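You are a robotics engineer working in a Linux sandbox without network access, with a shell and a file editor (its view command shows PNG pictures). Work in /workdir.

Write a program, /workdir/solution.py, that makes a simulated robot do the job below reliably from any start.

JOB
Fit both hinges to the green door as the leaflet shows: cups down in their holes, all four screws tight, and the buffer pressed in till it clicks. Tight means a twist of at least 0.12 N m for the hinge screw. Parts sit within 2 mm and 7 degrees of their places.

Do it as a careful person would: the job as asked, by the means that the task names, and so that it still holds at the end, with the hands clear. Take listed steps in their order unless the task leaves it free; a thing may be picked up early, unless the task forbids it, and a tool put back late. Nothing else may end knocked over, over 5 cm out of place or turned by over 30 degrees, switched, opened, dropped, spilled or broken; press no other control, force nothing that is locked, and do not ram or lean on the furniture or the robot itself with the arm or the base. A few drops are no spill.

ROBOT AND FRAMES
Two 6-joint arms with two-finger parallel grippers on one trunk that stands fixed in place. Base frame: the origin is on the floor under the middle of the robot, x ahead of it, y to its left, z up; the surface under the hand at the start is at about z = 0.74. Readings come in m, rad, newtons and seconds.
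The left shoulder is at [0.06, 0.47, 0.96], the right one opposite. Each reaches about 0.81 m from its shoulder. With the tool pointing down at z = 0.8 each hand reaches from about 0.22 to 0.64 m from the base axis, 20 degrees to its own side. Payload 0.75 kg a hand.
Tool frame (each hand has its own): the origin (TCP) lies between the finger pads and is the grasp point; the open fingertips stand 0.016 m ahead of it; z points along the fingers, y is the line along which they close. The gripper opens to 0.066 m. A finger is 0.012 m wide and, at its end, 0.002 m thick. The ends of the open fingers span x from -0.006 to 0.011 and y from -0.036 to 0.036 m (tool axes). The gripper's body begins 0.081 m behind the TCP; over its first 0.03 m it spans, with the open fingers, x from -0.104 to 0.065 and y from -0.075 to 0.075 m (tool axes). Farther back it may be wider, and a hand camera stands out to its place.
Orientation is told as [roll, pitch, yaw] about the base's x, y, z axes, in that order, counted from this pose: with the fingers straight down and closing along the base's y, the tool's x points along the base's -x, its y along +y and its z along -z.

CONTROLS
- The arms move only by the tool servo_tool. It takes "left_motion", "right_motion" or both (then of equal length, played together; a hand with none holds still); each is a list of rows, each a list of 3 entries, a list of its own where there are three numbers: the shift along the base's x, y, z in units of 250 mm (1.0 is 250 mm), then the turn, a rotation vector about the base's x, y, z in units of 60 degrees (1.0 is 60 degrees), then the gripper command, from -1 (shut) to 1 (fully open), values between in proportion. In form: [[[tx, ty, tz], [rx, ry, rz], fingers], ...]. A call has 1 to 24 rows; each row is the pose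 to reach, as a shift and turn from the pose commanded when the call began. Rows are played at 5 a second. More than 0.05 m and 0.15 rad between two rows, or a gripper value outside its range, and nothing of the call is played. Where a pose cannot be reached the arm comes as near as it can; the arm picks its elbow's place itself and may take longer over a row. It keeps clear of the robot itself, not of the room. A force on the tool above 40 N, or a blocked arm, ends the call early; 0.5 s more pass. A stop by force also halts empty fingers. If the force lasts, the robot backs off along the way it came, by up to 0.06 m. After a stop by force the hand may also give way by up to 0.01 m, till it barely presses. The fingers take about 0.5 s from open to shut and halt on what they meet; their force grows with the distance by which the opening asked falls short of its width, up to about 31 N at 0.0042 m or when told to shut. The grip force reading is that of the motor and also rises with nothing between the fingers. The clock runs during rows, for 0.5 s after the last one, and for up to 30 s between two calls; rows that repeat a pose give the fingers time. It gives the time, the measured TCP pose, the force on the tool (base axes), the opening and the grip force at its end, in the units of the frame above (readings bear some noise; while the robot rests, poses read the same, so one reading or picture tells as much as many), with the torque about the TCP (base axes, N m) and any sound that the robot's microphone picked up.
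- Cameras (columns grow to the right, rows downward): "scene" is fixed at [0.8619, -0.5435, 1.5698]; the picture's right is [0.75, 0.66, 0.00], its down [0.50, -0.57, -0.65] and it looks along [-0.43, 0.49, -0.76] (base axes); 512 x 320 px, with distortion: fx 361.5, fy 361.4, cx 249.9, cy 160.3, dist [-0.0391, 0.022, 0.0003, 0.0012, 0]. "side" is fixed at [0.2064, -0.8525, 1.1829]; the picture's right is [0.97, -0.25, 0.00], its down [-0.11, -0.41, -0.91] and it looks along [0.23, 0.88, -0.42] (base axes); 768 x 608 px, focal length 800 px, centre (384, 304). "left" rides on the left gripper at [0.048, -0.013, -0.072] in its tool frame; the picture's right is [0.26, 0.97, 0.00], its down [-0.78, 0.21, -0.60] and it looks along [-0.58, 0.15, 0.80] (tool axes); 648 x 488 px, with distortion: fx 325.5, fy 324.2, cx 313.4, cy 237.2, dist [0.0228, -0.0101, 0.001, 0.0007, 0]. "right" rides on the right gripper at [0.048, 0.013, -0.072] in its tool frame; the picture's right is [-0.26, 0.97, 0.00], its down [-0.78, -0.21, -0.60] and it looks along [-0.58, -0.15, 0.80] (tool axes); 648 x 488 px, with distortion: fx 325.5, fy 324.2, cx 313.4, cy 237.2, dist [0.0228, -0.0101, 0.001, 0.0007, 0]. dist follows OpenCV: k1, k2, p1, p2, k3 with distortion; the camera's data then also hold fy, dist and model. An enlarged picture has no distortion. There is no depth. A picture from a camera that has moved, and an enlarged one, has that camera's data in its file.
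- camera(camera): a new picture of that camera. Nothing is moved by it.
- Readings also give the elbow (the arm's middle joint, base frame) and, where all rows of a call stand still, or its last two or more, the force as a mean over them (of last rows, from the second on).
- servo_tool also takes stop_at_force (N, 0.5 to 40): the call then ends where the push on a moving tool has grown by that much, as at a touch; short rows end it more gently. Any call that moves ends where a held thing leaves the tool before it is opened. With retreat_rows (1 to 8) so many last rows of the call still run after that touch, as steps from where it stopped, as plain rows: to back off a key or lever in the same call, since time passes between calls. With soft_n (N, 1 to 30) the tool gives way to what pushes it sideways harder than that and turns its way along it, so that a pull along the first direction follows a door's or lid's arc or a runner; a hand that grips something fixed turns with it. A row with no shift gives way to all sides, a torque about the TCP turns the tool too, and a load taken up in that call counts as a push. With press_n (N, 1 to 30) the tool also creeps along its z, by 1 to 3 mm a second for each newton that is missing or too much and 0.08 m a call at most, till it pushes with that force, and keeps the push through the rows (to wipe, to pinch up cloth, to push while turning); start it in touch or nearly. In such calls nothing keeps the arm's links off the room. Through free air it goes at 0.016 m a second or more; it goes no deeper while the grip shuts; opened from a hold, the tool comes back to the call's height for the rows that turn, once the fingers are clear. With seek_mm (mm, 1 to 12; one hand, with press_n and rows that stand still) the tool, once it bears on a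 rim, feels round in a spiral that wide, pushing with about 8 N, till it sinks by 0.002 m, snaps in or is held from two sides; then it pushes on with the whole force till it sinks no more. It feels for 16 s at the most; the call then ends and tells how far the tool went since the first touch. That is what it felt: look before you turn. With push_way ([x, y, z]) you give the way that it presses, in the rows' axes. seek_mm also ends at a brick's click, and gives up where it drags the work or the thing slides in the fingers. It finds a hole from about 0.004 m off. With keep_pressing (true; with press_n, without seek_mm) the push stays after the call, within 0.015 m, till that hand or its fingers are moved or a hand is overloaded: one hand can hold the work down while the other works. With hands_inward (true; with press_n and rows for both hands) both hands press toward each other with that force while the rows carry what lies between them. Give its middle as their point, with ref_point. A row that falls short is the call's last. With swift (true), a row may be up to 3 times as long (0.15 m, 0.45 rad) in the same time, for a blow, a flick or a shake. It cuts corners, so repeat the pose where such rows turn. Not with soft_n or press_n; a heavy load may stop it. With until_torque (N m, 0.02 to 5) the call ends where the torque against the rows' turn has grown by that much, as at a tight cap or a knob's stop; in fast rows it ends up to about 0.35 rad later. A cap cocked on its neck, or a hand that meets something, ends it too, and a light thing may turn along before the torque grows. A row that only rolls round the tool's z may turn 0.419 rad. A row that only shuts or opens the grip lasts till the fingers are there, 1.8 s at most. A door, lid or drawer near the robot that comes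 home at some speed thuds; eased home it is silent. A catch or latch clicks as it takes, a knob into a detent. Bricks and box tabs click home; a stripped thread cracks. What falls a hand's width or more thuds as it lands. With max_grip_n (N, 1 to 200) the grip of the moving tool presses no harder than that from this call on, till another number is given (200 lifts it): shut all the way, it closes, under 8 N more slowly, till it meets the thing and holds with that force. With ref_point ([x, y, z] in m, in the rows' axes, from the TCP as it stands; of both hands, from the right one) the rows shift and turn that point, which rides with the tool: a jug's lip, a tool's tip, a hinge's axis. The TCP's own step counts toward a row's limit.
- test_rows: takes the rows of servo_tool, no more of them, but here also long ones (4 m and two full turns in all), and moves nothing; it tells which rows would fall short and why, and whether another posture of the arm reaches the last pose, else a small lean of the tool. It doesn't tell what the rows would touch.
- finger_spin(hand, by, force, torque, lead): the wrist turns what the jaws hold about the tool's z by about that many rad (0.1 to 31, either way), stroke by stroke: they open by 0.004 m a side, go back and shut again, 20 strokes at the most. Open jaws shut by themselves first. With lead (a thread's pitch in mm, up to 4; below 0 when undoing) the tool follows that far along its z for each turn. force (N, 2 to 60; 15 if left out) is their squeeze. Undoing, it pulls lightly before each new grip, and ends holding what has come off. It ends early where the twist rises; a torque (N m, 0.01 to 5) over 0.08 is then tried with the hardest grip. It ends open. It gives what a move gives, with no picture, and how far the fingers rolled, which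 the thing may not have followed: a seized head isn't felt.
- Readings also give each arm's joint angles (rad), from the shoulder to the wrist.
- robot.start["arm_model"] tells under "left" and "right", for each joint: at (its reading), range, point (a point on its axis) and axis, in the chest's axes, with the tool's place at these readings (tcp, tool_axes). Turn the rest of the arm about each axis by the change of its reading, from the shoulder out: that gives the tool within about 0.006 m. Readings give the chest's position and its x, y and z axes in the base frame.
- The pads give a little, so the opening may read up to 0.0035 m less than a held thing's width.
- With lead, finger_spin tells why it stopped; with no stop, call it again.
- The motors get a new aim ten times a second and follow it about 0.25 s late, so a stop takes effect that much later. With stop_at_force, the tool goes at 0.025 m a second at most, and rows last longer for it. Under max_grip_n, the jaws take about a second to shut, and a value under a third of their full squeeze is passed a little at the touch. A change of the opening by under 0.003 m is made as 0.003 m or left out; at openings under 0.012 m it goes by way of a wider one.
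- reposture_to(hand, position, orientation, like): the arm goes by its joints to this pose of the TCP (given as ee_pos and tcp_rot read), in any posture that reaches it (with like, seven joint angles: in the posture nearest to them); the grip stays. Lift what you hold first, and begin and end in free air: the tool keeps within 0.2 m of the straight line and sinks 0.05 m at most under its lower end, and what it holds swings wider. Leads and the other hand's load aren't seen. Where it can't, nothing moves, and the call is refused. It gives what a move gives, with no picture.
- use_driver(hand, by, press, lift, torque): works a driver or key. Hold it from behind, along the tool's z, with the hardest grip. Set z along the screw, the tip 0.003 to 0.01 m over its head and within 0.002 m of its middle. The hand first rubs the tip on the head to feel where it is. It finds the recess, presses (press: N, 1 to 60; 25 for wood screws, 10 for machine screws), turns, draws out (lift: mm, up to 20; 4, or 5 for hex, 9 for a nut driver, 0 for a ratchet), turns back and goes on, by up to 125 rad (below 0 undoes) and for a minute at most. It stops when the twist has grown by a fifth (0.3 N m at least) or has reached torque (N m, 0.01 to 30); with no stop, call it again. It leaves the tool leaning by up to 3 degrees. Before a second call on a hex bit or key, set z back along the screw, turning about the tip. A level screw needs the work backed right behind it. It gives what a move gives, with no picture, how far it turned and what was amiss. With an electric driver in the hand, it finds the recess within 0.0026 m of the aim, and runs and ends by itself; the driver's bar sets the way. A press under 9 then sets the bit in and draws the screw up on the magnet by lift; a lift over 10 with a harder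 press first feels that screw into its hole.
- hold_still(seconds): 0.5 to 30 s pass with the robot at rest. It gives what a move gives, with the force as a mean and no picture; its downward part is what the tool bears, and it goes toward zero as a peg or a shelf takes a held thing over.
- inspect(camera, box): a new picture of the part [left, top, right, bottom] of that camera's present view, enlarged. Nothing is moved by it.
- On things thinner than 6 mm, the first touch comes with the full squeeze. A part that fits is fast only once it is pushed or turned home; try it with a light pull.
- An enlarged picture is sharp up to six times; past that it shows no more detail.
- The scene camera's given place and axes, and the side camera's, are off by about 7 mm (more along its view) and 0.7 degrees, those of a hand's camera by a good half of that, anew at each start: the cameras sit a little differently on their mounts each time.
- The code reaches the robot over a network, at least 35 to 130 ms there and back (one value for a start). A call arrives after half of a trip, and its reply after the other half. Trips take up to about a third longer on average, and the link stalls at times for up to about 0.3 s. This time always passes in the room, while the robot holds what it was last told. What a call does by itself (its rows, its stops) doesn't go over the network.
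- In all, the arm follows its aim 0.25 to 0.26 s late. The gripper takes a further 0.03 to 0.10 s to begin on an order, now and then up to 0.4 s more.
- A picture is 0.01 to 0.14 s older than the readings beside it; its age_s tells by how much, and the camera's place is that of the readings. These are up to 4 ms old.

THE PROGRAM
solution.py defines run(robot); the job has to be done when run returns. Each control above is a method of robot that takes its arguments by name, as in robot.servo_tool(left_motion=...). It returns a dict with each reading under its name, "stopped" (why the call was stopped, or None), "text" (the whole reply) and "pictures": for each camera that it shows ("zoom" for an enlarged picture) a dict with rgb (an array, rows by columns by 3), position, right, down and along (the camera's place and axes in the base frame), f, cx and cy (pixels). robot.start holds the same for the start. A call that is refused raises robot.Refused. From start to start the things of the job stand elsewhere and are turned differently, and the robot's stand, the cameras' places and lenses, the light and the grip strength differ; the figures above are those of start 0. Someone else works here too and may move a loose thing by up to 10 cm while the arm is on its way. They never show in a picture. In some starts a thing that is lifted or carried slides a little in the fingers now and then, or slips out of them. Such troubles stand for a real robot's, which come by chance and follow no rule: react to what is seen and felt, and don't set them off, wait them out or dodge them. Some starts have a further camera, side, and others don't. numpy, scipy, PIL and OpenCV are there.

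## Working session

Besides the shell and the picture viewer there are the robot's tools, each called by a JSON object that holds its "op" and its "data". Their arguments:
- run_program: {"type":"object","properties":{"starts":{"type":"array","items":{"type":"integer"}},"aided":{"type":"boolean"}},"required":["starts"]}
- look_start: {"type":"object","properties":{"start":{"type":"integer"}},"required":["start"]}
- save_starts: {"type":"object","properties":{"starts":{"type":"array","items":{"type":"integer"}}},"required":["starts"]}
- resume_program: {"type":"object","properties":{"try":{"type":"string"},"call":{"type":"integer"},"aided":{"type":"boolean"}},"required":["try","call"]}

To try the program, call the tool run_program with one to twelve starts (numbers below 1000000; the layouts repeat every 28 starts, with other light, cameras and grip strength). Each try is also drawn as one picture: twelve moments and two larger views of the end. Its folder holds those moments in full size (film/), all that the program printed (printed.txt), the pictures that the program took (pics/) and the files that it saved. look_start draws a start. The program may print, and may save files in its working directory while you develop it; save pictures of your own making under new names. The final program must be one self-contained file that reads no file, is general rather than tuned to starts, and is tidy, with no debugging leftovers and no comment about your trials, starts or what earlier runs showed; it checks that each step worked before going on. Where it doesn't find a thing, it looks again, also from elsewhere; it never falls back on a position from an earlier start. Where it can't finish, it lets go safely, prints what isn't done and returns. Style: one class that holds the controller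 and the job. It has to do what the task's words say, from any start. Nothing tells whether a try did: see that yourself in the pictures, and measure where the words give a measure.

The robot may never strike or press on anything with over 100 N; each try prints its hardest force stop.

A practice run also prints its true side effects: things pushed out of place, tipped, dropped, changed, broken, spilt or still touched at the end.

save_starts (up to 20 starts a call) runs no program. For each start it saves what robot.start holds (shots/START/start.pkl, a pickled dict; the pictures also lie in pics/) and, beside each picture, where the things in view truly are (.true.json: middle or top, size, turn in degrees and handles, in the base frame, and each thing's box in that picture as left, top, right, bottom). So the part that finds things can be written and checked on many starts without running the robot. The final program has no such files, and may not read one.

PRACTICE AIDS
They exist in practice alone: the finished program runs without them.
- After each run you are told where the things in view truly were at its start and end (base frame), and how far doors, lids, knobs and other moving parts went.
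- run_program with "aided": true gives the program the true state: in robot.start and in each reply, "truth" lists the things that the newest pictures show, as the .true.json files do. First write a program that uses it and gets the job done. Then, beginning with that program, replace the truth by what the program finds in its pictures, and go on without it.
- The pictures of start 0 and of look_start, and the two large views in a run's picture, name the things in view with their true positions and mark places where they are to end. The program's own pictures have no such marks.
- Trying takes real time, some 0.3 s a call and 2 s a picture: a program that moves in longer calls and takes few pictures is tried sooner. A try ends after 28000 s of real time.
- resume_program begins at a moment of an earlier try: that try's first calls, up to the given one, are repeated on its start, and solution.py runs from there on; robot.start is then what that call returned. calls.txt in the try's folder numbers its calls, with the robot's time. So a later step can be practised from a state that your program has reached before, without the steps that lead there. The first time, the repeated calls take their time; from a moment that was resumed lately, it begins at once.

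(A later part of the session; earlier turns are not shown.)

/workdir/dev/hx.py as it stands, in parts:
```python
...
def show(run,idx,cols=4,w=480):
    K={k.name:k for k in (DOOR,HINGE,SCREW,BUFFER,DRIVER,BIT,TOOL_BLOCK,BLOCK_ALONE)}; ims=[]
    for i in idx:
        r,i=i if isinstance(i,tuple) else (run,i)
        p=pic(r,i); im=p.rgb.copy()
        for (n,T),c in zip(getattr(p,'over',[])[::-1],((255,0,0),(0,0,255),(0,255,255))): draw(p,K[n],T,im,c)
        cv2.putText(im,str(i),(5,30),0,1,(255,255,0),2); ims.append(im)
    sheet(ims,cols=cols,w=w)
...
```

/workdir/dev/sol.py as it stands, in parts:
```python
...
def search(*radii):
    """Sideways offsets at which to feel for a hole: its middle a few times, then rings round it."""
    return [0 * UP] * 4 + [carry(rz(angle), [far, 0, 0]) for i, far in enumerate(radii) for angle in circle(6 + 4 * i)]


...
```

```bash
cd /workdir; cat src/d_motion.py
```

```text
# ----------------------------------------------------------------------------------- the job

class Fitter:
    """Drives the two arms and does the job.  A step that fails raises RuntimeError."""

    def __init__(self, robot):
        self.robot, self.readings = robot, dict(robot.start)
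        self.rng = np.random.default_rng(0)
        self.table = self.door = self.driver = self.block = self.unseen = None
        self.things, self.drawn = [], np.zeros(3)
        self.surveyed, self.heard = False, set()
        self.arms = [Record(name=name, side=side, bias=np.zeros(6), mount=np.eye(4), trim=np.zeros(6),
                            opening=OPEN, held=None, grip=None, parked=False, jolted=False, views=[], tint=None,
                            lens=robot.start["pictures"][name]) for name, side in SIDES.items()]
        for arm in self.arms:
            arm.command = forward(arm.side, self.motor_aim(arm, self.joints(arm)))

    # ---- readings

    def call(self, control, **arguments):
        try:
            reply = getattr(self.robot, control)(**arguments)
        except self.robot.Refused as refusal:
            raise RuntimeError(f"{control} was refused: {refusal}") from refusal
        self.readings.update(reply)
        self.heard |= {sound for sound in ("click", "snap") if sound in reply["text"].partition("heard:")[2]}
        return reply

    def read_pose(self, arm):
        pose = shift(self.readings[arm.name + "_ee_pos"])
        pose[:3, :3] = Rotation.from_euler("xyz", self.readings[arm.name + "_tcp_rot"]).as_matrix()
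        return pose @ DOWN

    def joints(self, arm):
        """True joint angles; the pose reading refines the coarser angle readings."""
        joints = np.delete(self.readings[arm.name + "_joint angles"], 2)
        weights = np.repeat([1e4, 2e3], 3)
        jac = jacobian(arm.side, joints) * weights[:, None]
        error = offset(forward(arm.side, joints), self.read_pose(arm)) * weights
        return joints + np.linalg.solve(jac.T @ jac + np.eye(6) / 0.002 ** 2, jac.T @ error) + arm.bias

    def tool(self, arm):
        return forward(arm.side, self.joints(arm))

    def width(self, arm):
        return self.readings[arm.name + "_width"]

    # ---- moving

    def weight(self, arm, joints):
        return gravity(arm.side, joints, arm.held.kind.mass if arm.held else 0)

    def friction(self, arm, joints):
        """By how much each joint stays behind its aim."""
        return MM * (np.array([5, 2, 2.5, 3, 3, 4]) + [0, 1.6, 1.6, 0, 0, 0] * abs(self.weight(arm, joints)))

    def motor_aim(self, arm, joints):
        """What to ask of the soft joints so that they come to rest at these true angles."""
        return joints - arm.bias - GIVE * self.weight(arm, joints) + arm.trim

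    def play(self, arm, aims):
        """Send motor aims, one a row, with rows put in where a step would be too long; returns whether all ran."""
        last, poses = nearest(arm.side, arm.command, self.joints(arm) - arm.bias), []
        for aim in aims:
            step = offset(forward(arm.side, last), forward(arm.side, aim))
            count = int(max(norm(step[:3]) / 0.04, norm(step[3:]) / 0.12)) + 1
            poses.extend(forward(arm.side, np.linspace(last, aim, count + 1)[1:]))
            last = aim
        return all(self.servo(arm, poses[first:first + 24]) for first in range(0, len(poses), 24))

    def servo(self, arm, poses):
        """Command some poses and watch over the load; returns whether the arm could take them all."""
        steps = [offset(arm.command, pose) for pose in poses]
        rows = [[(s[:3] / 0.25).tolist(), (s[3:] / (60 * DEG)).tolist(), 2 * arm.opening / OPEN - 1] for s in steps]
        reply = self.call("servo_tool", **{arm.name + "_motion": rows})
        stopped, short = reply["stopped"], "out of reach" in reply["text"]
        arm.command, arm.jolted = poses[-1], arm.jolted or short or bool(stopped)
        if stopped:
            arm.command = self.read_pose(arm)
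        elif short:
            arm.command = forward(arm.side, self.motor_aim(arm, self.joints(arm)))
        if arm.held and (self.width(arm) < 0.4 * arm.grip.width or "left the tool" in (stopped or "")):
            thing, arm.held = arm.held, None
            pose = self.tool(arm) @ arm.grip.hold
            thing.pose, thing.lost = shift(0, 0, -self.gap(thing.kind, pose)) @ pose, True
            raise RuntimeError(f"the {thing.kind.name} left the fingers")
        if stopped:
            raise RuntimeError(f"the {arm.name} arm was stopped: {stopped}")
        return not short

    def fingers(self, arm, opening, rows=4):
        if opening != arm.opening:
            arm.opening = opening
            self.servo(arm, [arm.command] * rows)

    def follow(self, arm, path):
        arm.parked = False
        return self.play(arm, [self.motor_aim(arm, joints) for joints in [*path, path[-1]]])

    def line(self, arm, goal, step=0.015):
        """Move the tool in a straight line."""
        path, start = [self.joints(arm)], self.tool(arm)
        way = offset(start, goal)
        count = int(max(norm(way[:3]) / step, norm(way[3:]) / 0.06)) + 1
        for part in np.arange(1, count + 1) / count:
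            pose = shift(start[:3, 3] + way[:3] * part) @ turn(way[3:] * part) @ shift(-start[:3, 3]) @ start
            path.append(nearest(arm.side, pose, path[-1]))
        if abs(np.diff(path, axis=0)).max() > 0.5 or path[-1][2] < ELBOW_SET + 0.1 or not self.follow(arm, path[1:]):
            raise RuntimeError(f"a straight move is out of the {arm.name} arm's reach")

    def obstacles(self, *but):
        things = [thing for thing in [self.door, self.unseen, *self.things] if thing
                  and not any(thing is other for other in (*but, *(arm.held for arm in self.arms)))]
        return [(thing.pose @ pose, half) for thing in things for pose, half in thing.kind.boxes]

    def balls(self, arm):
        if not arm.held:
            return hand_balls(arm.opening)
        load = carry(arm.grip.hold, arm.held.kind.hull)
        return np.vstack([hand_balls(arm.grip.width), np.c_[load, np.zeros(len(load))]])

    def travel(self, arm, goal, opening=OPEN):
        """Go to a posture by a free path, with the other arm out of the way; empty fingers end so far open."""
        for other in self.arms:
            if other is not arm and goal is not PARKED:
                self.park(other)
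        if not arm.held and opening < arm.opening:
            self.fingers(arm, opening)
        balls, boxes, arm.trim = self.balls(arm), self.obstacles(), np.zeros(6)

        def room(joints):
            return clearance(arm.side, joints, balls, boxes)

        for _ in range(4):
            corners = route(self.joints(arm), goal, room, self.rng)
            if corners is None:
                raise RuntimeError(f"the {arm.name} arm finds no free way")
            self.follow(arm, paced(arm.side, corners, balls, room))
            arrived = abs(self.joints(arm) - goal).max() < 0.15
            if arm.jolted:
                self.take_aim(arm, goal if arrived else self.joints(arm))
            if arrived:
                return self.fingers(arm, arm.opening if arm.held else opening)
        raise RuntimeError(f"the {arm.name} arm does not reach its posture")

    def take_aim(self, arm, joints):
        """Command the posture that the arm has outright, so that its commanded pose is known again."""
        aim = self.motor_aim(arm, joints)
        pose = forward(arm.side, aim)
        with suppress(RuntimeError):
            reply = self.call("reposture_to", hand=arm.name, position=pose[:3, 3].tolist(), like=np.insert(aim, 2, 0).tolist(),
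                              orientation=Rotation.from_matrix((pose @ DOWN)[:3, :3]).as_euler("xyz").tolist())
            arm.jolted = bool(reply["stopped"])
            arm.command = self.read_pose(arm) if arm.jolted else pose

    def park(self, arm):
        if not arm.parked:
            self.travel(arm, PARKED)
            arm.parked = True

    def dab(self, arm, goal, point, way=-UP, deep=0.0, gain=0.6):
        """Draw back a little and come at a pose afresh, then aim deeper if told to.

        Every joint arrives from the same side each time, so that its friction repeats, and
        the arm's trim learns from the miss.  Returns by how much the tool's point missed.
        """
        joints = nearest(arm.side, goal, self.joints(arm))
        weights = np.repeat([1, 0.05], 3)
        jac = jacobian(arm.side, joints, point) * weights[:, None]
        cure = np.linalg.solve(jac.T @ jac + 0.012 ** 2 * np.eye(6), jac.T) * weights
        ahead = cure[:, :3] @ way
        friction = self.friction(arm, joints)
        sense = np.where(ahead > -0.15, 1, -1)
        aim = self.motor_aim(arm, joints) + sense * friction
        clear = aim - (0.006 if deep else 0.004) * ahead - 2 * sense * friction * (abs(ahead) > 0.15)
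        back = aim - (0.006 if deep else 0.004) * ahead - sense * (2 * friction + 0.003)
        depths = np.r_[-0.004, -0.002, np.linspace(0, deep, 1 + int(np.ceil(deep / 0.003)))]
        self.play(arm, ([clear, clear] if deep else []) + [back, back] + [aim + ahead * depth for depth in depths])
        error = offset(self.tool(arm), goal, point)
        miss = -error[:3]
        if deep:
            error[:3] -= way * (error[:3] @ way)
        arm.trim = arm.trim + gain * cure @ error
        return miss

    def settle(self, arm, goal, point, way=-UP, tries=3):
        """Learn the arm's trim for a pose in free air; returns whether the arm gets there."""
        for gain in (1, 0.7, 0.5, 0.4)[:tries]:
            miss = norm(self.dab(arm, goal, point, way, gain=gain))
            if miss < 0.8 * MM:
                break
        return miss < 5 * MM

    def arrive(self, arm, goal, point, way, deep):
        """Dab at a pose until the point lands close to it; returns False if something is in the way."""
        blocked = 0
        for tried in range(6):
            miss = self.dab(arm, goal, point, way, deep)
            blocked = (blocked + 1) * (miss @ way < -4.5 * MM)
            if blocked > 1 or not blocked and norm(miss - (deep > 0) * way * (miss @ way)) < (1.2 + tried / 4) * MM:
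                break
        return not blocked

    def push(self, arm, goal, point, force, rows=3):
        """Hold a pose while the joints' give presses the point down with about this force."""
        joints = nearest(arm.side, goal, self.joints(arm))
        aim = self.motor_aim(arm, joints) - GIVE * jacobian(arm.side, joints, point)[2] * force
        last = nearest(arm.side, arm.command, joints - arm.bias)
        self.play(arm, [*np.linspace(last, aim, int(abs(aim - last).max() / 0.015) + 2)[1:]] + [aim] * rows)

    def bear_down(self, arm, goal, point, force, rows=3):
        """Push straight down in line with a pose, from the height that the point has; returns how far it sank."""
        before = carry(self.tool(arm), point)[2]
        self.push(arm, shift(0, 0, before - carry(goal, point)[2]) @ goal, point, force, rows)
        return before - carry(self.tool(arm), point)[2]

    def shove(self, arm, way):
        """Move the tool by a few mm without drawing back first."""
        joints = self.joints(arm)
        step = nearest(arm.side, shift(way) @ self.tool(arm), joints) - joints
        aim = self.motor_aim(arm, joints + step)
        self.play(arm, [aim] + [aim + np.clip(step / 0.002, -1, 1) * self.friction(arm, joints)] * 3)

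    def plough(self, arm, goal, point, way):
        """Move the tool's point along a way from a pose, aiming ever farther ahead while something holds it back."""
        along, lead = way / norm(way), 0 * UP
        for _ in range(int(norm(way) / 0.008) + 12):
            rest = way - offset(goal, self.tool(arm), point)[:3]
            if rest @ along < 0.002:
                break
            lead = lead + along * min(rest @ along, 0.008) + np.clip((rest - along * (rest @ along)) / 2, -0.003, 0.003)
            lead[2] = max(lead[2], -0.008)
            self.push(arm, shift(lead) @ goal, point, 0, rows=1)
        self.push(arm, shift(-0.004 * along) @ self.tool(arm), point, 0)

    def rise(self, arm, height):
        self.line(arm, shift(0, 0, height) @ self.tool(arm))

    def postures(self, arm, tools, balls, boxes, room=(0.003, 0.014)):
        """Best posture and its cost for each run of tool poses (last axis but two) in a stack."""
        joints, cost = inverse(arm.side, tools)
        cost = cost.mean(-1) / 2 + cost[..., 0] / 2
        cost[abs(joints - joints[..., :1, :]).max((-1, -2)) > 0.7] = np.inf
        usable = np.isfinite(cost)
        if usable.any():
            space = np.hstack([clearance(arm.side, part, balls, boxes).min(-1)
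                               for part in np.array_split(joints[usable], usable.sum() // 500 + 1)])
            cost[usable] += shortfall(space, room[1], room[0])
        cost += 0.06 * abs(joints[..., 0, :] - self.joints(arm)).sum(-1) + 0.08 * abs(joints[..., 0, 3])
        return np.where((cost[0] <= cost[1])[..., None, None], *joints), cost.min(0)
```

```bash
cd /workdir; cat tmp/q5.py; python3 tmp/q5.py runs/050*; sed -n 1,30p src/a_geometry.py; sed -n 88,200p src/a_geometry.py
```

```text
import sys,re,glob
# per screw insertion: grip lean, holds, number of tip looks, outcome
for d in sys.argv[1:]:
    L=[re.sub(r'\s+',' ',l).strip() for l in open(d+'/log.txt')]; cur=None; out=[]
    for l in L:
        if 'grip screw' in l or 'grip buffer' in l:
            cur=dict(n=l.split()[0],arm=l.split()[3],fine='fine' in l,z=re.search(r'z \[(.*?)\]',l).group(1),holds=[],tips=0,res='',w='',d=''); out.append(cur)
        elif 'grip ' in l: cur=None
        elif cur:
            if ' hold ' in l: m=re.findall(r'\[(.*?)\]',l); cur['holds'].append((float(m[0].split()[1]),*map(float,m[1].split()[::2])))
            if ' tip ' in l: cur['tips']+=1
            if 'dab' in l and not cur['w']: cur['d']=re.search(r'\[(.*?)\]',l).group(1)
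            if 'shut' in l: cur['w']=l.split()[-1]
            if 'FAIL' in l and not cur['res']: cur['res']=l.split('FAIL')[1]
            if 'set down' in l and not cur['res']: cur['res']='down'
            if 'stands' in l and not cur['res']: cur['res']='stands '+l.split()[2]
    for c in out:
        if c['fine'] and c['holds']: print(d[5:],c['n'],c['arm'][0],c['z'].strip(),'w',c['w'],'pick',c['d'],'|',c['holds'][0],c['holds'][-1],c['tips'],c['res'])
050_start28 235 l 0.6 0. -0.8 w 9.6 pick 0.7 0.4 1.4 | (-0.3, -0.1, 1.3) (-12.3, -0.1, 1.7) 4 stands True
050_start28 272 l 0.53 -0.21 -0.82 w 9.6 pick  0.5 -0.3 1.3 | (-0.9, -0.1, 0.3) (-4.8, -0.1, 0.6) 3 stands True
050_start28 299 r 0.79 0. -0.62 w 9.6 pick  0.1 0.3 -0.5 | (-0.4, -1.3, 0.9) (0.6, -1.3, 0.8) 4 stands True
050_start28 332 r 0.67 0. -0.74 w 9.6 pick -0.5 0.4 0.9 | (-0.8, -0.1, 0.5) (-1.5, -0.2, 0.7) 1  the screw left the fingers
050_start33 175 l 0.53 0. -0.85 w 9.6 pick  0.3 -0.3 2.3 | (-0.2, -1.6, 0.7) (0.0, -1.8, 1.1) 2 stands True
050_start33 234 l 0.79 0. -0.62 w 9.5 pick  0.5 -0.3 1.9 | (0.9, -1.0, 1.3) (1.1, -1.7, 2.7) 2 stands True
050_start33 266 r 0.53 0. -0.85 w 9.5 pick  0.4 -0.7 2.9 | (-3.5, -4.9, -1.4) (17.6, -4.0, 2.2) 1  the screw left the fingers
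050_start33 334 r 0.6 0.19 -0.77 w 9.7 pick 0.3 1.4 4.4 | (-0.8, -3.1, 2.7) (-0.1, -3.3, 3.0) 2 stands True
050_start33 362 r 0.53 0. -0.85 w 9.5 pick 0.3 0. 1.3 | (-2.2, -0.7, 0.5) (-9.6, -5.7, -0.1) 7 stands True
050_start33 645 r 0.71 0. -0.71 w 0.0 pick -0.2 0.6 -0.8 | (1.6, 0.6, -1.1) (1.7, 0.4, -1.1) 15 stands True
050_start34 203 l 0.6 0. -0.8 w 9.7 pick  0.9 -0.2 0.5 | (-0.8, -1.5, 0.9) (0.1, -3.8, 0.8) 3  the screw left the fingers
050_start35 181 l 0.53 0. -0.85 w 9.4 pick -0.1 0.1 2.  | (-1.3, -0.8, 1.5) (-4.1, -1.3, 1.7) 2 stands True
050_start35 230 l 0.53 0. -0.85 w 9.4 pick  0.6 -0.6 0.8 | (-2.9, -1.3, 0.1) (-1.6, -1.7, 0.2) 2 stands True
050_start35 257 r 0.53 0.21 -0.82 w 9.4 pick -0.7 -0.2 3.  | (-0.3, -1.8, 1.6) (-0.7, -2.1, 1.6) 2 stands True
050_start35 285 r 0.67 0. -0.74 w 9.4 pick  0.3 -0.3 1.3 | (-0.5, 0.3, 1.4) (-1.2, -0.5, 3.0) 2 stands True
050_start35 482 r 0.71 0. -0.71 w 0.0 pick  0.4 0.4 -1.7 | (0.8, 0.8, -1.1) (1.9, 0.5, -1.1) 26 stands True
"""Fit two concealed hinges, their four screws and a buffer to the green door.

The hand cameras find everything by matching shapes, and the door serves as the target on
which both arms are calibrated.  Whatever one grip cannot bring to its place is laid down on
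the door and taken again, by either arm.  Screws are stood in their pilot holes with the
fingers and run in with the electric driver, which starts when it is pushed.

Poses are 4 x 4 matrices in the base frame, lengths are in metres, shapes are drawn in mm.
"""
from collections import Counter
from contextlib import suppress
from types import SimpleNamespace as Record

import cv2
import numpy as np
from numpy.linalg import inv, norm
from scipy.ndimage import distance_transform_edt, minimum_filter1d
from scipy.optimize import least_squares
from scipy.spatial import ConvexHull
from scipy.spatial.transform import Rotation

MM, DEG = 1e-3, np.pi / 180
UP, LEVEL = np.array([0.0, 0.0, 1.0]), np.array([1.0, 1.0, 0.0])
TABLE = 0.74


# ---------------------------------------------------------------------------------- geometry

def shift(*offset):
    pose = np.eye(4)

# -------------------------------------------------------------------------------------- arms

SIDES = {"left": 1, "right": -1}
SHOULDER = np.array([0.06, 0.47, 0.96])
ELBOW, FOREARM, HAND = np.array([0.05955, 0.0, 0.3]), 0.3, 0.1997
ELBOW_SET = np.arctan2(ELBOW[0], ELBOW[2])
LOWEST = np.array([-3.054, -1.815, 0.035, -3.054, -1.8326, -3.054])
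HIGHEST = np.array([3.054, 1.2217, 3.1067, 3.054, 2.199, 3.054])
JOINT_AXES = (2, 1, 1, 2, 1, 2)
MASSES = ((0.8, (0.02, 0, 0.2)), (0.32, (0, 0, 0.1)), (0.41, (0, 0, 0.05)),
          (0.12, (0, 0, 0.05)), (0.6, (-0.015, 0, -0.095)))
GIVE = np.array([3, 3.05, 2.8, 5, 5, 5]) * 1e-3          # rad per N m at each joint
PARKED = np.array([0.1, -0.9, 2.3, 0.0, 1.3, 0.0])
DOWN = ry(np.pi)                                         # the tool with its fingers down
CAMERA = {"left": twist([-0.5439, -0.4187, 1.2643, 0.04828, -0.01277, -0.07266]),
          "right": twist([-0.4485, -0.5827, 1.7593, 0.04824, 0.01277, -0.07203])}
OPEN, PAD = 0.066, 0.0035                                # widest opening; pads' middle in x
BODY = [(shift(-0.03, 0, 0.805), np.array([0.22, 0.66, 0.035]))] + [
    (shift(0.06, y, 0.9), np.array([0.08, 0.08, 0.1])) for y in (-0.47, 0.47)]


def senses(side):
    return np.array([-side, 1, 1, -side, 1, -side])


def frames(side, joints):
    """Poses of the six links for any stack of joint angles; the last one is the tool."""
    angles = np.asarray(joints) * senses(side)
    origins = (SHOULDER * [1, side, 1], 0 * UP, ELBOW, 0.2 * UP, 0.1 * UP, HAND * UP)
    pose, poses = np.eye(4), []
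    for j, (axis, origin) in enumerate(zip(JOINT_AXES, origins)):
        link = np.tile(shift(origin), angles.shape[:-1] + (1, 1))
        a, b = (axis + 1) % 3, (axis + 2) % 3
        link[..., a, a] = link[..., b, b] = np.cos(angles[..., j])
        link[..., b, a] = np.sin(angles[..., j])
        link[..., a, b] = -link[..., b, a]
        pose = pose @ link
        poses.append(pose)
    return poses


def forward(side, joints):
    return frames(side, joints)[-1]


def jacobian(side, joints, point=(0, 0, 0), link=5):
    poses = np.array(frames(side, joints))
    axes = poses[range(6), :3, JOINT_AXES] * senses(side)[:, None]
    axes[link + 1:] = 0
    return np.hstack([np.cross(axes, carry(poses[link], point) - poses[:, :3, 3]), axes]).T


def gravity(side, joints, load):
    """Torque of the arm's own weight and its load about each joint."""
    masses = [*enumerate(MASSES, 1), (5, (load, (0, 0, 0)))]
    return sum(-9.81 * m * jacobian(side, joints, at, link)[2] for link, (m, at) in masses)


def nearest(side, tool, joints):
    """Joint angles for a tool pose close to the given ones."""
    for _ in range(6):
        jac = jacobian(side, joints)
        error = offset(forward(side, joints), tool)
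        joints = joints + np.linalg.solve(jac.T @ jac + 1e-6 * np.eye(6), jac.T @ error)
    return joints


def inverse(side, tools):
    """Both wrist postures for a stack of tool poses, and how awkward each one is."""
    x, y, z = np.moveaxis(tools[..., :3, 3] - HAND * tools[..., :3, 2] - SHOULDER * [1, side, 1], -1, 0)
    upper, waist = norm(ELBOW), np.arctan2(y, x)
    bend = np.arccos(np.clip((x * x + y * y + z * z - upper ** 2 - FOREARM ** 2) / (2 * upper * FOREARM), -1, 1))
    lift = np.arctan2(np.hypot(x, y), z) - np.arctan2(FOREARM * np.sin(bend), upper + FOREARM * np.cos(bend))
    c, s, cp, sp = np.cos(waist), np.sin(waist), np.cos(lift + bend), np.sin(lift + bend)
    forearm = np.stack([c * cp, s * cp, -sp, -s, c, 0 * c, c * sp, s * sp, cp], -1).reshape(x.shape + (3, 3))
    m = forearm @ tools[..., :3, :3]
    joints = np.array([np.stack([waist, lift - ELBOW_SET, bend + ELBOW_SET,
                                 np.arctan2(k * m[..., 1, 2], k * m[..., 0, 2]),
                                 k * np.arccos(np.clip(m[..., 2, 2], -1, 1)),
                                 np.arctan2(k * m[..., 2, 1], -k * m[..., 2, 0])], -1)
                       for k in (1, -1)]) * senses(side)
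    room = (np.minimum(joints - LOWEST, HIGHEST - joints) + [0, 0.1, 1, 0, 0, 0]).min(-1)
    strain = (shortfall(bend, 1.0, 0.4) * 2 + shortfall(np.pi - bend, 0.9, 0.5)
              + shortfall(room, 0.4, 0.14) + shortfall(abs(joints[..., 4]), 0.5, 0.22))
    return joints, strain


def shortfall(value, easy, least):
    """Cost that is zero above easy, one at least and infinite below it."""
    return np.where(value < least, np.inf, (np.maximum(easy - value, 0) / (easy - least)) ** 2)


def hand_balls(opening):
    """Spheres (x, y, z, radius) in the tool frame that cover the fingers, gripper and camera."""
    balls = [[tip + (root - tip) * f, s * (opening / 2 + 0.001 + 0.016 * f), 0.015 - 0.069 * f, 0.0002 + 0.0145 * f]
             for s in (1, -1) for tip, root in ((-0.001, -0.02), (0.008, 0.021))
             for f in (0, 0.07, 0.15, 0.25, 0.38, 0.52, 0.68, 0.85, 1)]
    balls += [[x, s * (opening / 2 + 0.017), -0.069, 0.019] for x in (-0.01, 0.01) for s in (1, -1)]
    balls += [[x, y, -0.09, 0.023] for x in (-0.007, 0.007) for y in np.linspace(-0.064, 0.064, 8)]
    balls += [[0.052, y, -0.086, 0.021] for y in (-0.013, 0.013)]
    balls += [[x, y, z, 0.024] for x, z in ((-0.098, -0.117), (-0.076, -0.128), (-0.052, -0.128))
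              for y in (-0.01, 0.01)]
    return np.array(balls + [[-0.008, 0, -0.118, 0.035], [0, 0, -0.155, 0.037], [0, 0, -0.195, 0.039]])


def spread(poses, balls):
    return balls[:, :3] @ np.swapaxes(poses[..., :3, :3], -1, -2) + poses[..., None, :3, 3]


def clearance(side, joints, balls, boxes):
    """Least distance of hand and forearm from the table and the boxes, for each posture."""
    poses = frames(side, joints)
```

```bash
cd /workdir; cat dev/hx.py | head -150; awk '$1>=200 && $1<=235' runs/050_start34/log.txt
```

```text
import pickle,time,json,glob,traceback,os
from sol import *
import sol
np.set_printoptions(linewidth=200,suppress=True,precision=2)
def sheet(ims,name='a',cols=4,w=384):
    ims=[cv2.resize(np.ascontiguousarray(i if i.ndim==3 else np.dstack([i]*3)),(w,int(round(w*ims[0].shape[0]/ims[0].shape[1]))),interpolation=cv2.INTER_AREA) for i in ims]
    while len(ims)%cols: ims.append(ims[0]*0)
    cv2.imwrite('/workdir/tmp/'+name+'.png',np.vstack([np.hstack(ims[i:i+cols]) for i in range(0,len(ims),cols)])[...,::-1])
def log(*a):
    with open('log.txt','a') as f: print(*a,file=f)
def save(n,o): pickle.dump(o,open(n+'.pkl','wb'))
def load(n): return pickle.load(open(n,'rb'))
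def start_no(): return int(os.getcwd().split('start')[-1])
def truths(s):
    th={}
    for f in glob.glob(f'/workdir/shots/{s%28}/pics/*.true.json'):
        for t in json.load(open(f))['things']: th[(t['name'],tuple(t['centre']))]=t
    return list(th.values())
def offline(V):
    F=Fitter.__new__(Fitter); F.things=[]; F.table=F.door=F.unseen=None; F.rng=np.random.default_rng(0)
    F.arms=[Record(name=n,side=s,bias=np.zeros(6),mount=np.eye(4),views=v,held=None,opening=OPEN,trim=np.zeros(6)) for (n,s),v in zip(SIDES.items(),V)]; return F
def draw(p,kind,T,im=None,col=(255,0,0)):
    im=p.rgb.copy() if im is None else im
    for u in edges(p,kind,T)[1]:
        if abs(u).max()<3000: cv2.circle(im,tuple(u.round().astype(int).tolist()),1,col,-1)
    return im
def true_pose(t):
    c=np.array(t['centre']); n=t['name']
    if n=='concealed hinge': K,A=HINGE,rz((t['yaw']+90)*DEG)@ry(t['tilt']*DEG)
    elif n=='hinge screw': K,A=SCREW,rz(t['yaw']*DEG)@ry(t['tilt']*DEG)
    elif n=='door buffer': K,A=BUFFER,rz(t['yaw']*DEG)@ry(t['tilt']*DEG)
    elif n=='electric cross screwdriver': return DRIVER,shift(c-[0,0,.153])@rz((t['yaw']+90)*DEG)
    elif n=='hinge block': return HINGE_BLOCK,shift(c[:2],TABLE)@rz((t['yaw']+90)*DEG)
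    elif n=='screw block': return SCREW_BLOCK,shift(c[:2],TABLE)@rz((t['yaw']+90)*DEG)
    elif n=='wall unit door': return DOOR,shift(c[:2],TABLE+BOARD)@rz((t['yaw']+90)*DEG)
    else: return None,None
    return K,shift(c-carry(A,K.middle))@A
class Dev(Fitter):
    """harness: remembers truths and pictures"""
    def __init__(s,robot):
        s.th={}; s.dabs=[]; s.pics=[]; s.n=0; super().__init__(robot); s.t0=time.time()
    def call(s,c,**a):
        r=super().call(c,**a); s.n+=1
        if c=='inspect' and 'truth' in r: s.now=r['truth']
        return r
    def picture(s,arm,point=None,size=None):
        p=super().picture(arm,point,size); s.pics.append(p); p.truth=getattr(s,'now',[]); p.point=point; p.arm=arm.name; p.n=s.n; return p
    def err(s,thing,truth=None):
        c=[(norm(carry(T,K.middle)-carry(thing.pose,K.middle)),T,t) for t in (truth or s.pics[-1].truth) for K,T in [true_pose(t)] if K is thing.kind]
        if not c: return 'no truth'
        d,T,t=min(c,key=lambda c:c[0]); K=thing.kind
        ang=np.arccos(np.clip(T[:3,2]@thing.pose[:3,2],-1,1))/DEG
        return '%s d=%s axis %.1f yaw %.1f (tilt %s)'%(K.name,((carry(thing.pose,K.middle)-carry(T,K.middle))*1e3).round(1),ang,((heading(thing.pose)-heading(T))/DEG+180)%360-180,t['tilt'])
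    def dump(s,name='state'):
        for a in s.arms: a.views=[]
        save(name,Record(arms=s.arms,things=s.things,door=s.door,driver=s.driver,block=s.block,n=s.n,dabs=s.dabs,drawn=s.drawn,table=s.table))
def relink(S):
    K={k.name:k for k in (DOOR,HINGE,SCREW,BUFFER,DRIVER,TOOL_BLOCK,HINGE_BLOCK,SCREW_BLOCK,LEAFLET)}
    for t in S.things+[S.door]: t.kind=K[t.kind.name]; t.tried=[]; t.lost=getattr(t,'lost',False); t.fast=getattr(t,'fast',False)
    return S
import functools
def traced(cls,*names):
    for n in names:
        def mk(f,n):
            def g(s,*a,**k):
                r=f(s,*a,**k); getattr(s,'on_'+n)(r,*a,**k); return r
            return g
        setattr(cls,n,mk(getattr(cls,n),n))
def mm(v): return (np.asarray(v)*1e3).round(1)
class Trace(Dev):
    verbose=True
    def lg(s,*a): log('%3d'%s.n,*a)
    def tag(s,*items):
        s.pics[-1].over=getattr(s.pics[-1],'over',[])+[(k.name,T) for k,T in items if T is not None]
    def on_examine(s,r,arm,thing,point,*a):
        s.tag((thing.kind,thing.pose))
        if not r or s.unseen is None and len(s.things)>11: s.lg('examine',thing.kind.name,mm(point).round(),r,'%.2f'%thing.score)
    def on_refine(s,r,p,thing): s.tag((thing.kind,thing.pose)); s.lg('refine',thing.kind.name,r,'%.2f'%thing.score,'pic',len(s.pics)-1)
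    def on_check_hold(s,r,arm,*a):
        s.tag((arm.held.kind,s.pics[-1].tool@arm.grip.hold)); x=untwist(shift(-arm.grip.point)@arm.grip.hold@arm.grip.tool@shift(arm.grip.point))
        s.lg('hold',r,'%.2f'%arm.held.score,'w %.1f'%(s.width(arm)*1e3),(x[:3]/DEG).round(1),mm(x[3:]),'pic',len(s.pics)-1)
    def on_fit_door(s,r,*a): s.tag((DOOR,s.door.pose)); s.lg('door',r,'%.2f'%s.door.score,mm(s.door.pose[:2,3]),'%.2f'%(heading(s.door.pose)/DEG)+s.__dict__.pop('turn',''),'pic',len(s.pics)-1)
    def on_choose_grip(s,r,thing,fg): arm,g,T,q=r; s.lg('grip',thing.kind.name,arm.name,'fine' if g.fine else 'rough','z',g.tool[:3,2].round(2),'x',g.tool[:3,0].round(1),'q',q.round(1))
    def on_dab(s,r,arm,goal,point,way=None,deep=0,**k):
        s.dabs.append((arm.name,goal,np.array(point),way,deep,k.get('gain',.6),r,arm.trim.copy(),s.joints(arm),arm.held and arm.held.kind.name,s.n))
        if s.verbose: s.lg('   dab',mm(r),'deep',deep,s.readings.get('sounds') or '')
    def on_fingers(s,r,arm,opening,*a):
        if opening==0 and not arm.held: s.lg('   shut w %.1f'%(s.width(arm)*1e3))
    def on_servo(s,r,arm,*a):
        if not r: s.lg('SHORT',[l for l in s.readings['text'].split('\n') if 'reach' in l],s.joints(arm).round(2))
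    def on_take_aim(s,r,arm,*a): s.lg('take_aim',arm.jolted)
    def on_find_driver(s,r,*a):
        s.tag((DRIVER,s.driver.pose),(BLOCK_ALONE,s.block.pose)); s.lg('driver %.2f block %.2f'%(s.driver.score,s.block.score),s.err(s.driver),'block turn %.1f'%((heading(s.block.pose)-heading(s.driver.pose))/DEG),'pic',len(s.pics)-1)
    def on_spot_driver(s,r,*a): s.lg('spot',s.err(s.driver,truths(start_no())))
    def on_survey(s,r): s.lg('survey',[s.err(t,truths(start_no())) for t in s.things+[s.door] if t.kind.flat or t.kind is HINGE])
    def on_set_down(s,r,arm,*a): s.lg('set down')
    def tr(s,name,near):
        c=[t for t in s.pics[-1].truth if t['name']==name]
        return min(((t['centre'],t['tilt']) for t in c),key=lambda t:norm(np.array(t[0])-near),default=None)
    def on_tip_over(s,r,arm,hole): s.lg('tip',None if r is None else mm(r),s.tr('hinge screw' if arm.held.kind is SCREW else 'door buffer',s.tool(arm)[:3,3]))
    def on_stands(s,r,arm,t,*a): s.tag((t.kind,t.pose)); s.lg('stands',r,'%.2f'%t.score,(t.error[:2]/DEG).round(1),mm(t.error[3:]),s.tr('hinge screw' if t.kind is SCREW else 'door buffer',t.pose[:3,3]),'pic',len(s.pics)-1)
    def on_aim_bit(s,r,arm,t):
        T=s.pics[-1].tool@arm.grip.hold; s.tag((BIT,T),(SCREW,t.pose)); s.lg('aim',r,'bit %.2f screw %.2f'%(s.driver.score,t.score),mm(T[:3,3]-carry(t.pose,RECESS)),'pic',len(s.pics)-1)
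    def on_bear_down(s,r,arm,goal,point,force,*a):
        if s.verbose: s.lg('   bear',force,'sank %.1f'%(r*1e3),mm(offset(goal,s.tool(arm),point)[:3]),'F',s.readings[arm.name+'_wrist_force'],s.readings[arm.name+'_ft_torque'][2],*[l for l in s.readings['text'].split('\n') if 'heard' in l.lower()])
    def on_push(s,r,arm,goal,point,force,*a,**k):
        if force<0: s.lg('   pull',force,mm(offset(goal,s.tool(arm),point)),'F',s.readings[arm.name+'_wrist_force'],s.readings[arm.name+'_ft_torque'])
        if getattr(s,'pl',None): s.lg('   plough',mm(offset(s.pl[0],s.tool(arm),point)[:3]),'lead',mm((goal-s.pl[0])[:3,3]),'F',s.readings[arm.name+'_wrist_force'])
    def plough(s,arm,goal,point,way):
        s.lg('plough',arm.name,mm(carry(goal,point)),mm(way),goal[:3,2].round(2)); s.pl=(goal,)
        try: super().plough(arm,goal,point,way)
        finally: s.pl=None
    def on_shove(s,r,arm,way): s.lg('   shove',mm(way))
    def on_fit_flange(s,r,p,h,*a): s.tag((HINGE,h.pose)); s.turn=' hinge %.1f %s'%(heading(h.seat)/DEG,[t['yaw']+90 for t in p.truth if t['name']=='wall unit door' or t['name']=='concealed hinge' and norm(t['centre']-h.pose[:3,3])<.06])
    def on_seated(s,r,h,cup): s.tag((HINGE,h.pose)); e=getattr(h,'error',np.zeros(6)); s.lg('seated',r[0],'%.2f'%h.score,(e[:3]/DEG).round(1),mm(e[3:]),[ (t['centre'],t['yaw'],t['tilt']) for t in s.pics[-1].truth if t['name'] in ('concealed hinge','wall unit door')])
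    def report(s,e): s.lg('FAIL',e)
    def follow(s,arm,path):
        st=Record(path=np.array(path),q0=s.joints(arm),side=arm.side,balls=s.balls(arm),boxes=s.obstacles(),n=s.n)
        try: return super().follow(arm,path)
        except RuntimeError as e:
            st.q1=s.joints(arm); st.text=s.readings['text']; save('stop%d'%s.n,st); raise
    def attempt(s,m,*a):
        s.lg('STEP',s.pending()[0][0] if s.pending() else '',m.__name__,'t=%.0f real=%.0f'%(s.readings['t'],time.time()-s.t0))
        r=super().attempt(m,*a); s.flush(); return r
    def flush(s):
        for i,p in enumerate(s.pics):
            if p is not None and not getattr(p,'stored',0):
                p.stored=1; q=Record(**{**vars(p),'cache':{}}); q.rgb=cv2.imencode('.jpg',p.rgb,[1,95])[1]; save('p%03d'%i,q)
            if p is not None and i<len(s.pics)-2: s.pics[i]=None
    def restore(s,path):
        S=relink(load(path)); lens=[a.lens for a in s.arms]
        s.arms,s.things,s.door,s.driver,s.block,s.n=S.arms,S.things,S.door,S.driver,S.block,S.n; s.drawn=getattr(S,'drawn',s.drawn)
    def __init__(s,robot):
        if 'left' not in robot.start.get('pictures',{}): robot.start.setdefault('pictures',{}).update(left=None,right=None)
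        super().__init__(robot)
    def check(s,name):
        pics,s.pics=s.pics,[]; s.dump(name); s.pics=pics; s.lg('CHECKPOINT',name)
traced(Trace,'push','shove','fit_flange','find_driver','spot_driver','survey','fingers','servo','take_aim','examine','refine','check_hold','fit_door','choose_grip','dab','set_down','seated','tip_over','stands','aim_bit','bear_down')
def pic(run,i):
    p=load(glob.glob(f'/workdir/runs/{run}*')[0]+'/p%03d.pkl'%i); p.rgb=cv2.imdecode(p.rgb,1); return p
def show(run,idx,cols=4,w=480):
    K={k.name:k for k in (DOOR,HINGE,SCREW,BUFFER,DRIVER,BIT,TOOL_BLOCK,BLOCK_ALONE)}; ims=[]
    for i in idx:
        r,i=i if isinstance(i,tuple) else (run,i)
        p=pic(r,i); im=p.rgb.copy()
        for (n,T),c in zip(getattr(p,'over',[])[::-1],((255,0,0),(0,0,255),(0,255,255))): draw(p,K[n],T,im,c)
        cv2.putText(im,str(i),(5,30),0,1,(255,255,0),2); ims.append(im)
    sheet(ims,cols=cols,w=w)
def revive(run,name='state'):
    S=relink(load(glob.glob(f'/workdir/runs/{run}*')[0]+f'/{name}.pkl'))
203 refine screw True 0.80 pic 50
203 set down
203 grip screw left fine z [ 0.6  0.  -0.8] x [-0.8  0.  -0.6] q [ 1.1  0.8  1.3 -0.5  0.4 -2.5]
210 refine screw True 0.78 pic 51
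212    dab [-0.5 -1.8 -0.1] deep 0 
213    dab [-0.1  0.1  0. ] deep 0 
214    dab [ 0.9 -0.2  0.5] deep 0.002 
215    shut w 9.7
217 hold True 0.66 w 9.7 [ 0.1 -0.8 -1.2] [-1.5  0.4  0.9] pic 52
220 hold True 0.79 w 9.7 [ 0.3 -0.9 -1.3] [-1.5  0.4  0.8] pic 53
222 door True 0.61 [503.9 -55.1] -0.96 hinge -0.4 [0.0, 0.0] pic 54
224    dab [ 0.4  0.1 -2. ] deep 0 
225    dab [-1.4 -1.4  0.1] deep 0 
226    dab [ 1.2 -0.8  0.3] deep 0 
227 hold True 0.84 w 9.7 [ 0.7 -0.7 -1.9] [-1.6  0.5  1. ] pic 55
227 door True 0.66 [504.8 -55.4] -0.96 hinge 0.5 [0.0, 0.0] pic 55
227 tip [ 0.1 -1.5  7.3] ([0.603, 0.04, 0.774], 0)
228    dab [-1.  -2.4  0.2] deep 0.0015 
229 hold True 0.81 w 9.5 [-0.6 -0.5 -0.9] [-3.7  0.5  0.7] pic 56
229 door True 0.71 [507.8 -57.7] -0.82 hinge -5.0 [-5.0, 0.0] pic 56
229 tip [-2.5 -1.5  1.5] ([0.602, 0.038, 0.769], 2)
230    dab [1.8 0.8 1.8] deep 0.0015 
231 hold True 0.74 w 9.5 [-0.7  0.1 -1. ] [-3.8  0.5  0.8] pic 57
231 door True 0.73 [507.9 -57.8] -0.82 hinge -5.5 [-5.0, 0.0] pic 57
231 tip [0.1 0.9 2. ] ([0.605, 0.04, 0.769], 1)
232 FAIL the screw left the fingers
233 STEP see whether a screw is in its hole look_again t=542 real=483
235 take_aim False
```

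```bash
cd /workdir; python3 -c "
import sys; sys.path.insert(0,'dev')
from hx import *
show('050_start34',[55,56,57,58],2,640)
"; awk '$1>=232 && $1<=300' runs/050_start34/log.txt | grep -v ' dab' | head -50; grep -n "^23[0-3]" runs/050_start34/calls.txt | cut -c1-400
```

```text
232 FAIL the screw left the fingers
233 STEP see whether a screw is in its hole look_again t=542 real=483
235 take_aim False
237 door True 0.67 [505.  -54.2] -0.97 hinge -7.0 [] pic 58
237 stands False 0.00 [0. 0.] [0. 0. 0.] None pic 58
239 door True 0.69 [504.9 -54.3] -0.88 hinge -7.4 [] pic 59
239 stands False 0.00 [-0.  -0.1] [-0.  0. -0.] None pic 59
239 STEP set screw 3 stand t=552 real=493
242 examine screw [600.  38. 761.] False 0.29
244 examine screw [655. -20. 743.] True 0.92
244 FAIL no grip brings the screw to its place
245 STEP set screw 3 stand t=564 real=504
247 examine screw [656. -19. 743.] True 0.91
247 FAIL no grip brings the screw to its place
248 STEP set screw 3 stand t=570 real=511
250 examine screw [656. -19. 743.] True 0.90
250 FAIL no grip brings the screw to its place
251 STEP set screw 3 park t=576 real=516
252 STEP set screw 3 park t=581 real=519
230:230 538.4 s servo_tool
231:231 538.4 s inspect
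232:232 540.7 s servo_tool
233:233 542.1 s servo_tool
```

View /workdir/tmp/a.png

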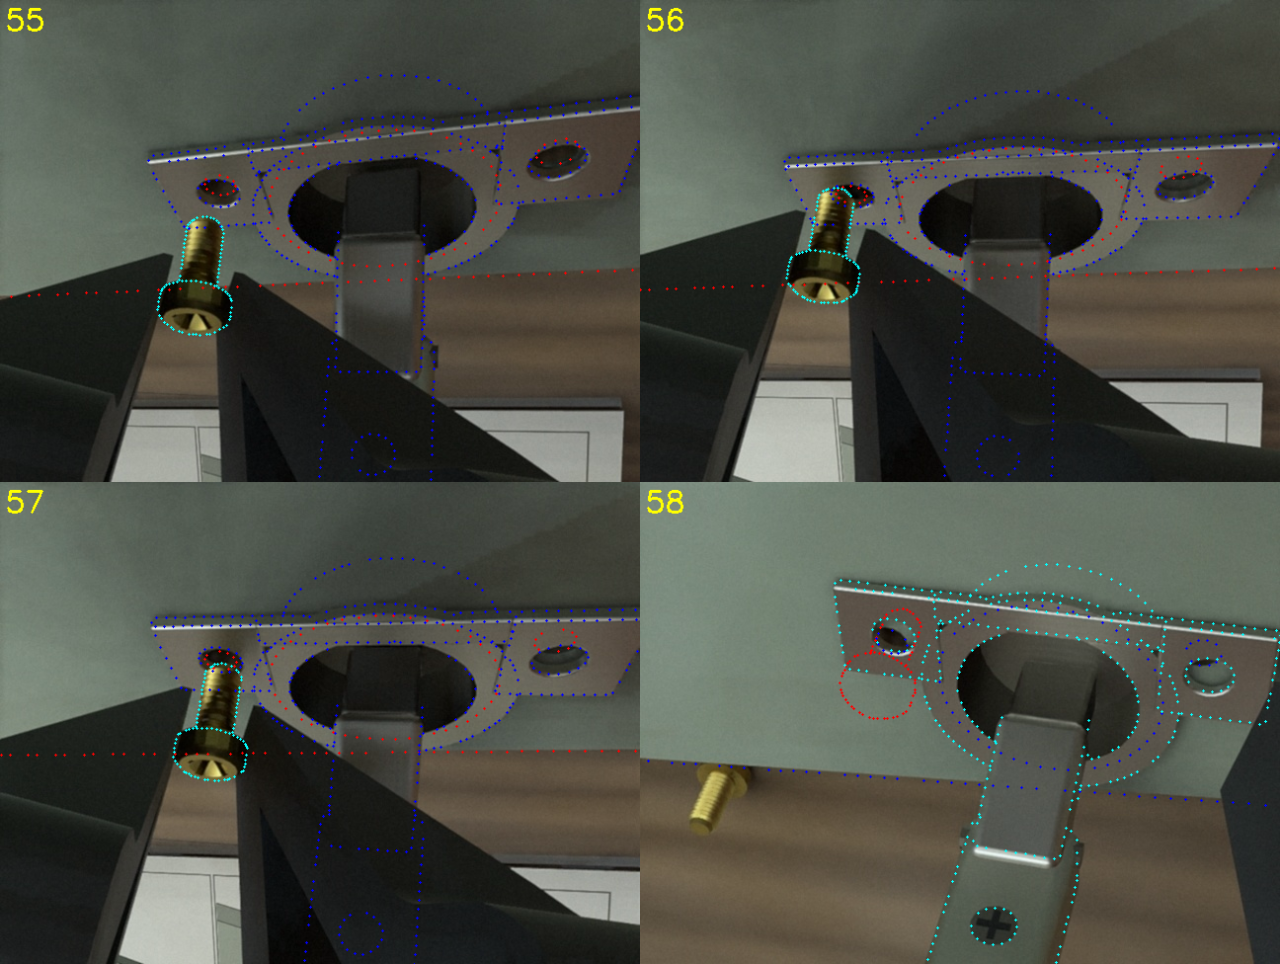

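```bash
cd /workdir; cat > tmp/q6.py <<'E'
import sys,re,glob,numpy as np
# slide of the screw per action between two tip looks
for d in sys.argv[1:]:
    L=[re.sub(r'\s+',' ',l).strip() for l in open(d+'/log.txt')]; on=False; last=None; acts=[]; h=None
    for l in L:
        if 'grip ' in l: on='grip screw' in l and 'fine' in l; last=None; acts=[]; z=re.search(r'z \[(.*?)\]',l).group(1).split()[0]
        if not on: continue
        if ' hold ' in l: m=re.findall(r'\[(.*?)\]',l); h=np.array([float(m[0].split()[1]),*map(float,m[1].split()[::2])])
        if ' dab ' in l and 'deep 0.0015' in l: acts.append('dab['+re.search(r'\[(.*?)\]',l).group(1).strip()+']')
        if ' bear ' in l: acts.append('bear '+l.split()[4])
        if 'shove' in l: acts.append('shove')
        if 'FAIL' in l and 'left the' in l: print(d[5:],l.split()[0],z,'LOST from',last,acts); on=False
        if ' tip ' in l:
            if last is not None and acts: print(d[5:],l.split()[0],z,'slide %.1f piv %.0f'%(-(h-last)[1:]@[.88,.47],(h-last)[0]),'at',h[1:],' '.join(acts),'tip',l.split('tip')[1].split('(')[0])
            last=h; acts=[]
E
python3 tmp/q6.py runs/04[5-9]* runs/050* | cut -c1-150
```

```text
045_start12 202 0.53 slide 0.0 piv 0 at [0.3 1. ] dab[4.1 -1.6 2.8] tip  [ 4.6 -1.7 2.8] 
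045_start12 204 0.53 slide 0.0 piv 2 at [0.3 1. ] dab[-2.2 -1.5 1.1] tip  [-2.2 -1.9 1.4] 
045_start12 206 0.53 slide 0.2 piv 2 at [0.1 0.9] dab[1.1 -0.4 2.1] tip  [ 1.5 -0.5 2.4] 
045_start12 208 0.53 slide 0.0 piv 0 at [0.1 0.9] dab[0.9 1.3 1.3] tip  [ 1. -0.6 1.2] 
045_start12 210 0.53 slide 0.0 piv 0 at [0.1 0.9] bear 3.7 tip  [-2.3 -0.2 -2.4] 
045_start12 243 0.67 slide 0.2 piv 0 at [-1.1 -0.2] dab[-1.2 -0. -0.7] tip  [ 0.1 0.2 -0.7] 
045_start12 293 0.53 slide 0.1 piv -0 at [-1.3  1.5] dab[3.9 -1. 2.2] tip  [ 4.1 -0.8 2.6] 
045_start12 295 0.53 slide -0.1 piv -0 at [-1.2  1.5] dab[2.3 0.2 2.3] tip  [2.4 0. 2.3] 
045_start12 297 0.53 slide 0.0 piv 0 at [-1.2  1.5] dab[0. -1.1 1.7] tip  [ 0.4 -1.2 2.1] 
045_start12 299 0.53 slide 0.6 piv -0 at [-1.8  1.4] bear 0.5 tip  [-0.1 3.9 1.4] 
045_start12 301 0.53 slide 0.1 piv 1 at [-1.9  1.4] dab[-0.5 0. 0.8] tip  [-0.8 -0.1 1.3] 
045_start12 303 0.53 slide 0.4 piv 0 at [-2.3  1.3] bear 2.3 tip  [-0.3 -0.1 -0.7] 
045_start12 330 0.6 slide 0.5 piv 1 at [0.6 1.3] dab[-0.8 -0.5 0.] tip  [-1.4 -0.6 0.1] 
045_start12 354 0.79 slide -0.0 piv 0 at [-0.   0.2] dab[1.4 1.1 2.4] tip  [1.3 0.7 2.1] 
045_start12 356 0.79 slide -0.2 piv -1 at [-0.6  1.7] dab[-1.6 1.4 1.6] tip  [0.2 1.3 1. ] 
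045_start12 358 0.79 slide 1.4 piv -3 at [-2.1  1.5] bear 0.9 tip  [ 2.7 -0.4 1.6] 
045_start12 365 0.79 slide -0.0 piv 0 at [-2.8  1.6] dab[0.8 1.7 1.] tip  [0.2 1.2 0.9] 
045_start12 367 0.79 slide 0.0 piv 0 at [-2.9  1.7] bear 0.0 tip  [0.1 1.8 0.7] 
045_start12 369 0.79 slide 0.0 piv 0 at [-2.9  1.6] dab[-0.6 0. 1.3] tip  [-1. 0. 1.] 
045_start12 371 0.79 slide 0.0 piv -0 at [-2.9  1.6] bear 0.0 tip  [-0.8 0.2 1. ] 
045_start12 373 0.79 slide -0.1 piv 0 at [-3.6  3.1] dab[-0.5 -0.3 0.9] tip  [1.5 0.3 0.4] 
045_start12 375 0.79 slide 0.0 piv 0 at [-2.8  1.6] dab[0.1 1. 0.9] tip  [-1.6 1.7 1. ] 
045_start12 377 0.79 slide 0.1 piv -0 at [-2.9  1.6] dab[-0.1 -0.2 1.] tip  [-0.9 0.6 1. ] 
045_start12 379 0.79 slide -0.1 piv -1 at [-3.5  2.9] bear 0.0 tip  [0.5 1.1 0.6] 
045_start12 381 0.79 slide 0.0 piv 0 at [-3.5  2.9] dab[-0.1 -0.3 0.7] tip  [-1.4 -0.8 0.9] 
045_start12 383 0.79 slide 0.0 piv 1 at [-3.5  2.9] dab[0.8 0. 1.1] tip  [ 0. -1.4 0.8] 
045_start12 385 0.79 slide 0.1 piv -1 at [-3.6  2.8] bear 0.3 tip  [0.4 0.1 0.7] Traceback (most recent call last):
  File "/workdir/tmp/q6.py", line 6, in <module>
    if 'grip ' in l: on='grip screw' in l and 'fine' in l; last=None; acts=[]; z=re.search(r'z \[(.*?)\]',l).group(1).split()[0]
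                                                                                 ^^^^^^^^^^^^^^^^^^^^^^^^^^^^^^^^^
AttributeError: 'NoneType' object has no attribute 'group'
```

```bash
cd /workdir; awk '$1>=330 && $1<=365' runs/050_start28/log.txt | cut -c1-160
```

```text
332 door True 0.66 [539.7  21. ] 0.31 hinge -0.2 [0.0, 1.0] pic 78
332 stands True 0.66 [-0.4 -0.1] [ 0.2 -0.4 -0.6] ([0.64, -0.119, 0.766], 0) pic 78
332 STEP set screw 2 stand t=755 real=721
332 grip screw right fine z [ 0.67  0.   -0.74] x [-0.7  0.  -0.7] q [-0.1  0.6  1.7  0.6  1.2  0.7]
335 refine screw True 0.81 pic 79
337    dab [ 1.5  0.5 -0.2] deep 0 
338    dab [-2.  -0.8 -0.8] deep 0 
339    dab [-0.5  0.4  0.9] deep 0.002 
340    shut w 9.6
342 hold True 0.70 w 9.6 [-1.5 -0.8  1.3] [-0.1  0.   0.5] pic 80
345 hold True 0.70 w 9.6 [-1.9 -1.2  1.7] [-0.  -0.1  0.6] pic 81
347 door True 0.70 [540.   22.7] 0.31 hinge -0.0 [0.0, 1.0] pic 82
349    dab [-0.5  1.6 -0.5] deep 0 
350    dab [-0.2 -0.1  0.8] deep 0 
351    dab [ 0.1 -0.5 -1.3] deep 0 
352 hold True 0.62 w 9.6 [-1.9 -1.5  1.7] [-0.2 -0.2  0.7] pic 83
352 door True 0.74 [540.3  22.4] 0.31 hinge -0.1 [0.0, 1.0] pic 83
352 tip [ 0.3 -0.7  5. ] ([0.64, -0.07, 0.771], 1)
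353 FAIL the screw left the fingers
354 STEP see whether a screw is in its hole look_again t=803 real=763
356 take_aim False
358 door True 0.67 [540.1  19.3] 1.15 hinge 0.5 [1.0, 1.0] pic 84
358 stands False 0.00 [0. 0.] [-0. -0.  0.] ([0.641, -0.119, 0.766], 0) pic 84
360 door True 0.68 [539.6  20.1] 1.11 hinge 0.4 [1.0, 1.0] pic 85
360 stands False 0.04 [-0.7  0.7] [0.1 0.1 0.1] ([0.641, -0.119, 0.766], 0) pic 85
360 STEP set screw 2 stand t=812 real=773
363 examine screw [636. -65. 761.] False 0.42
365 examine screw [695. -65. 743.] True 0.75
365 FAIL no grip brings the screw to its place
```

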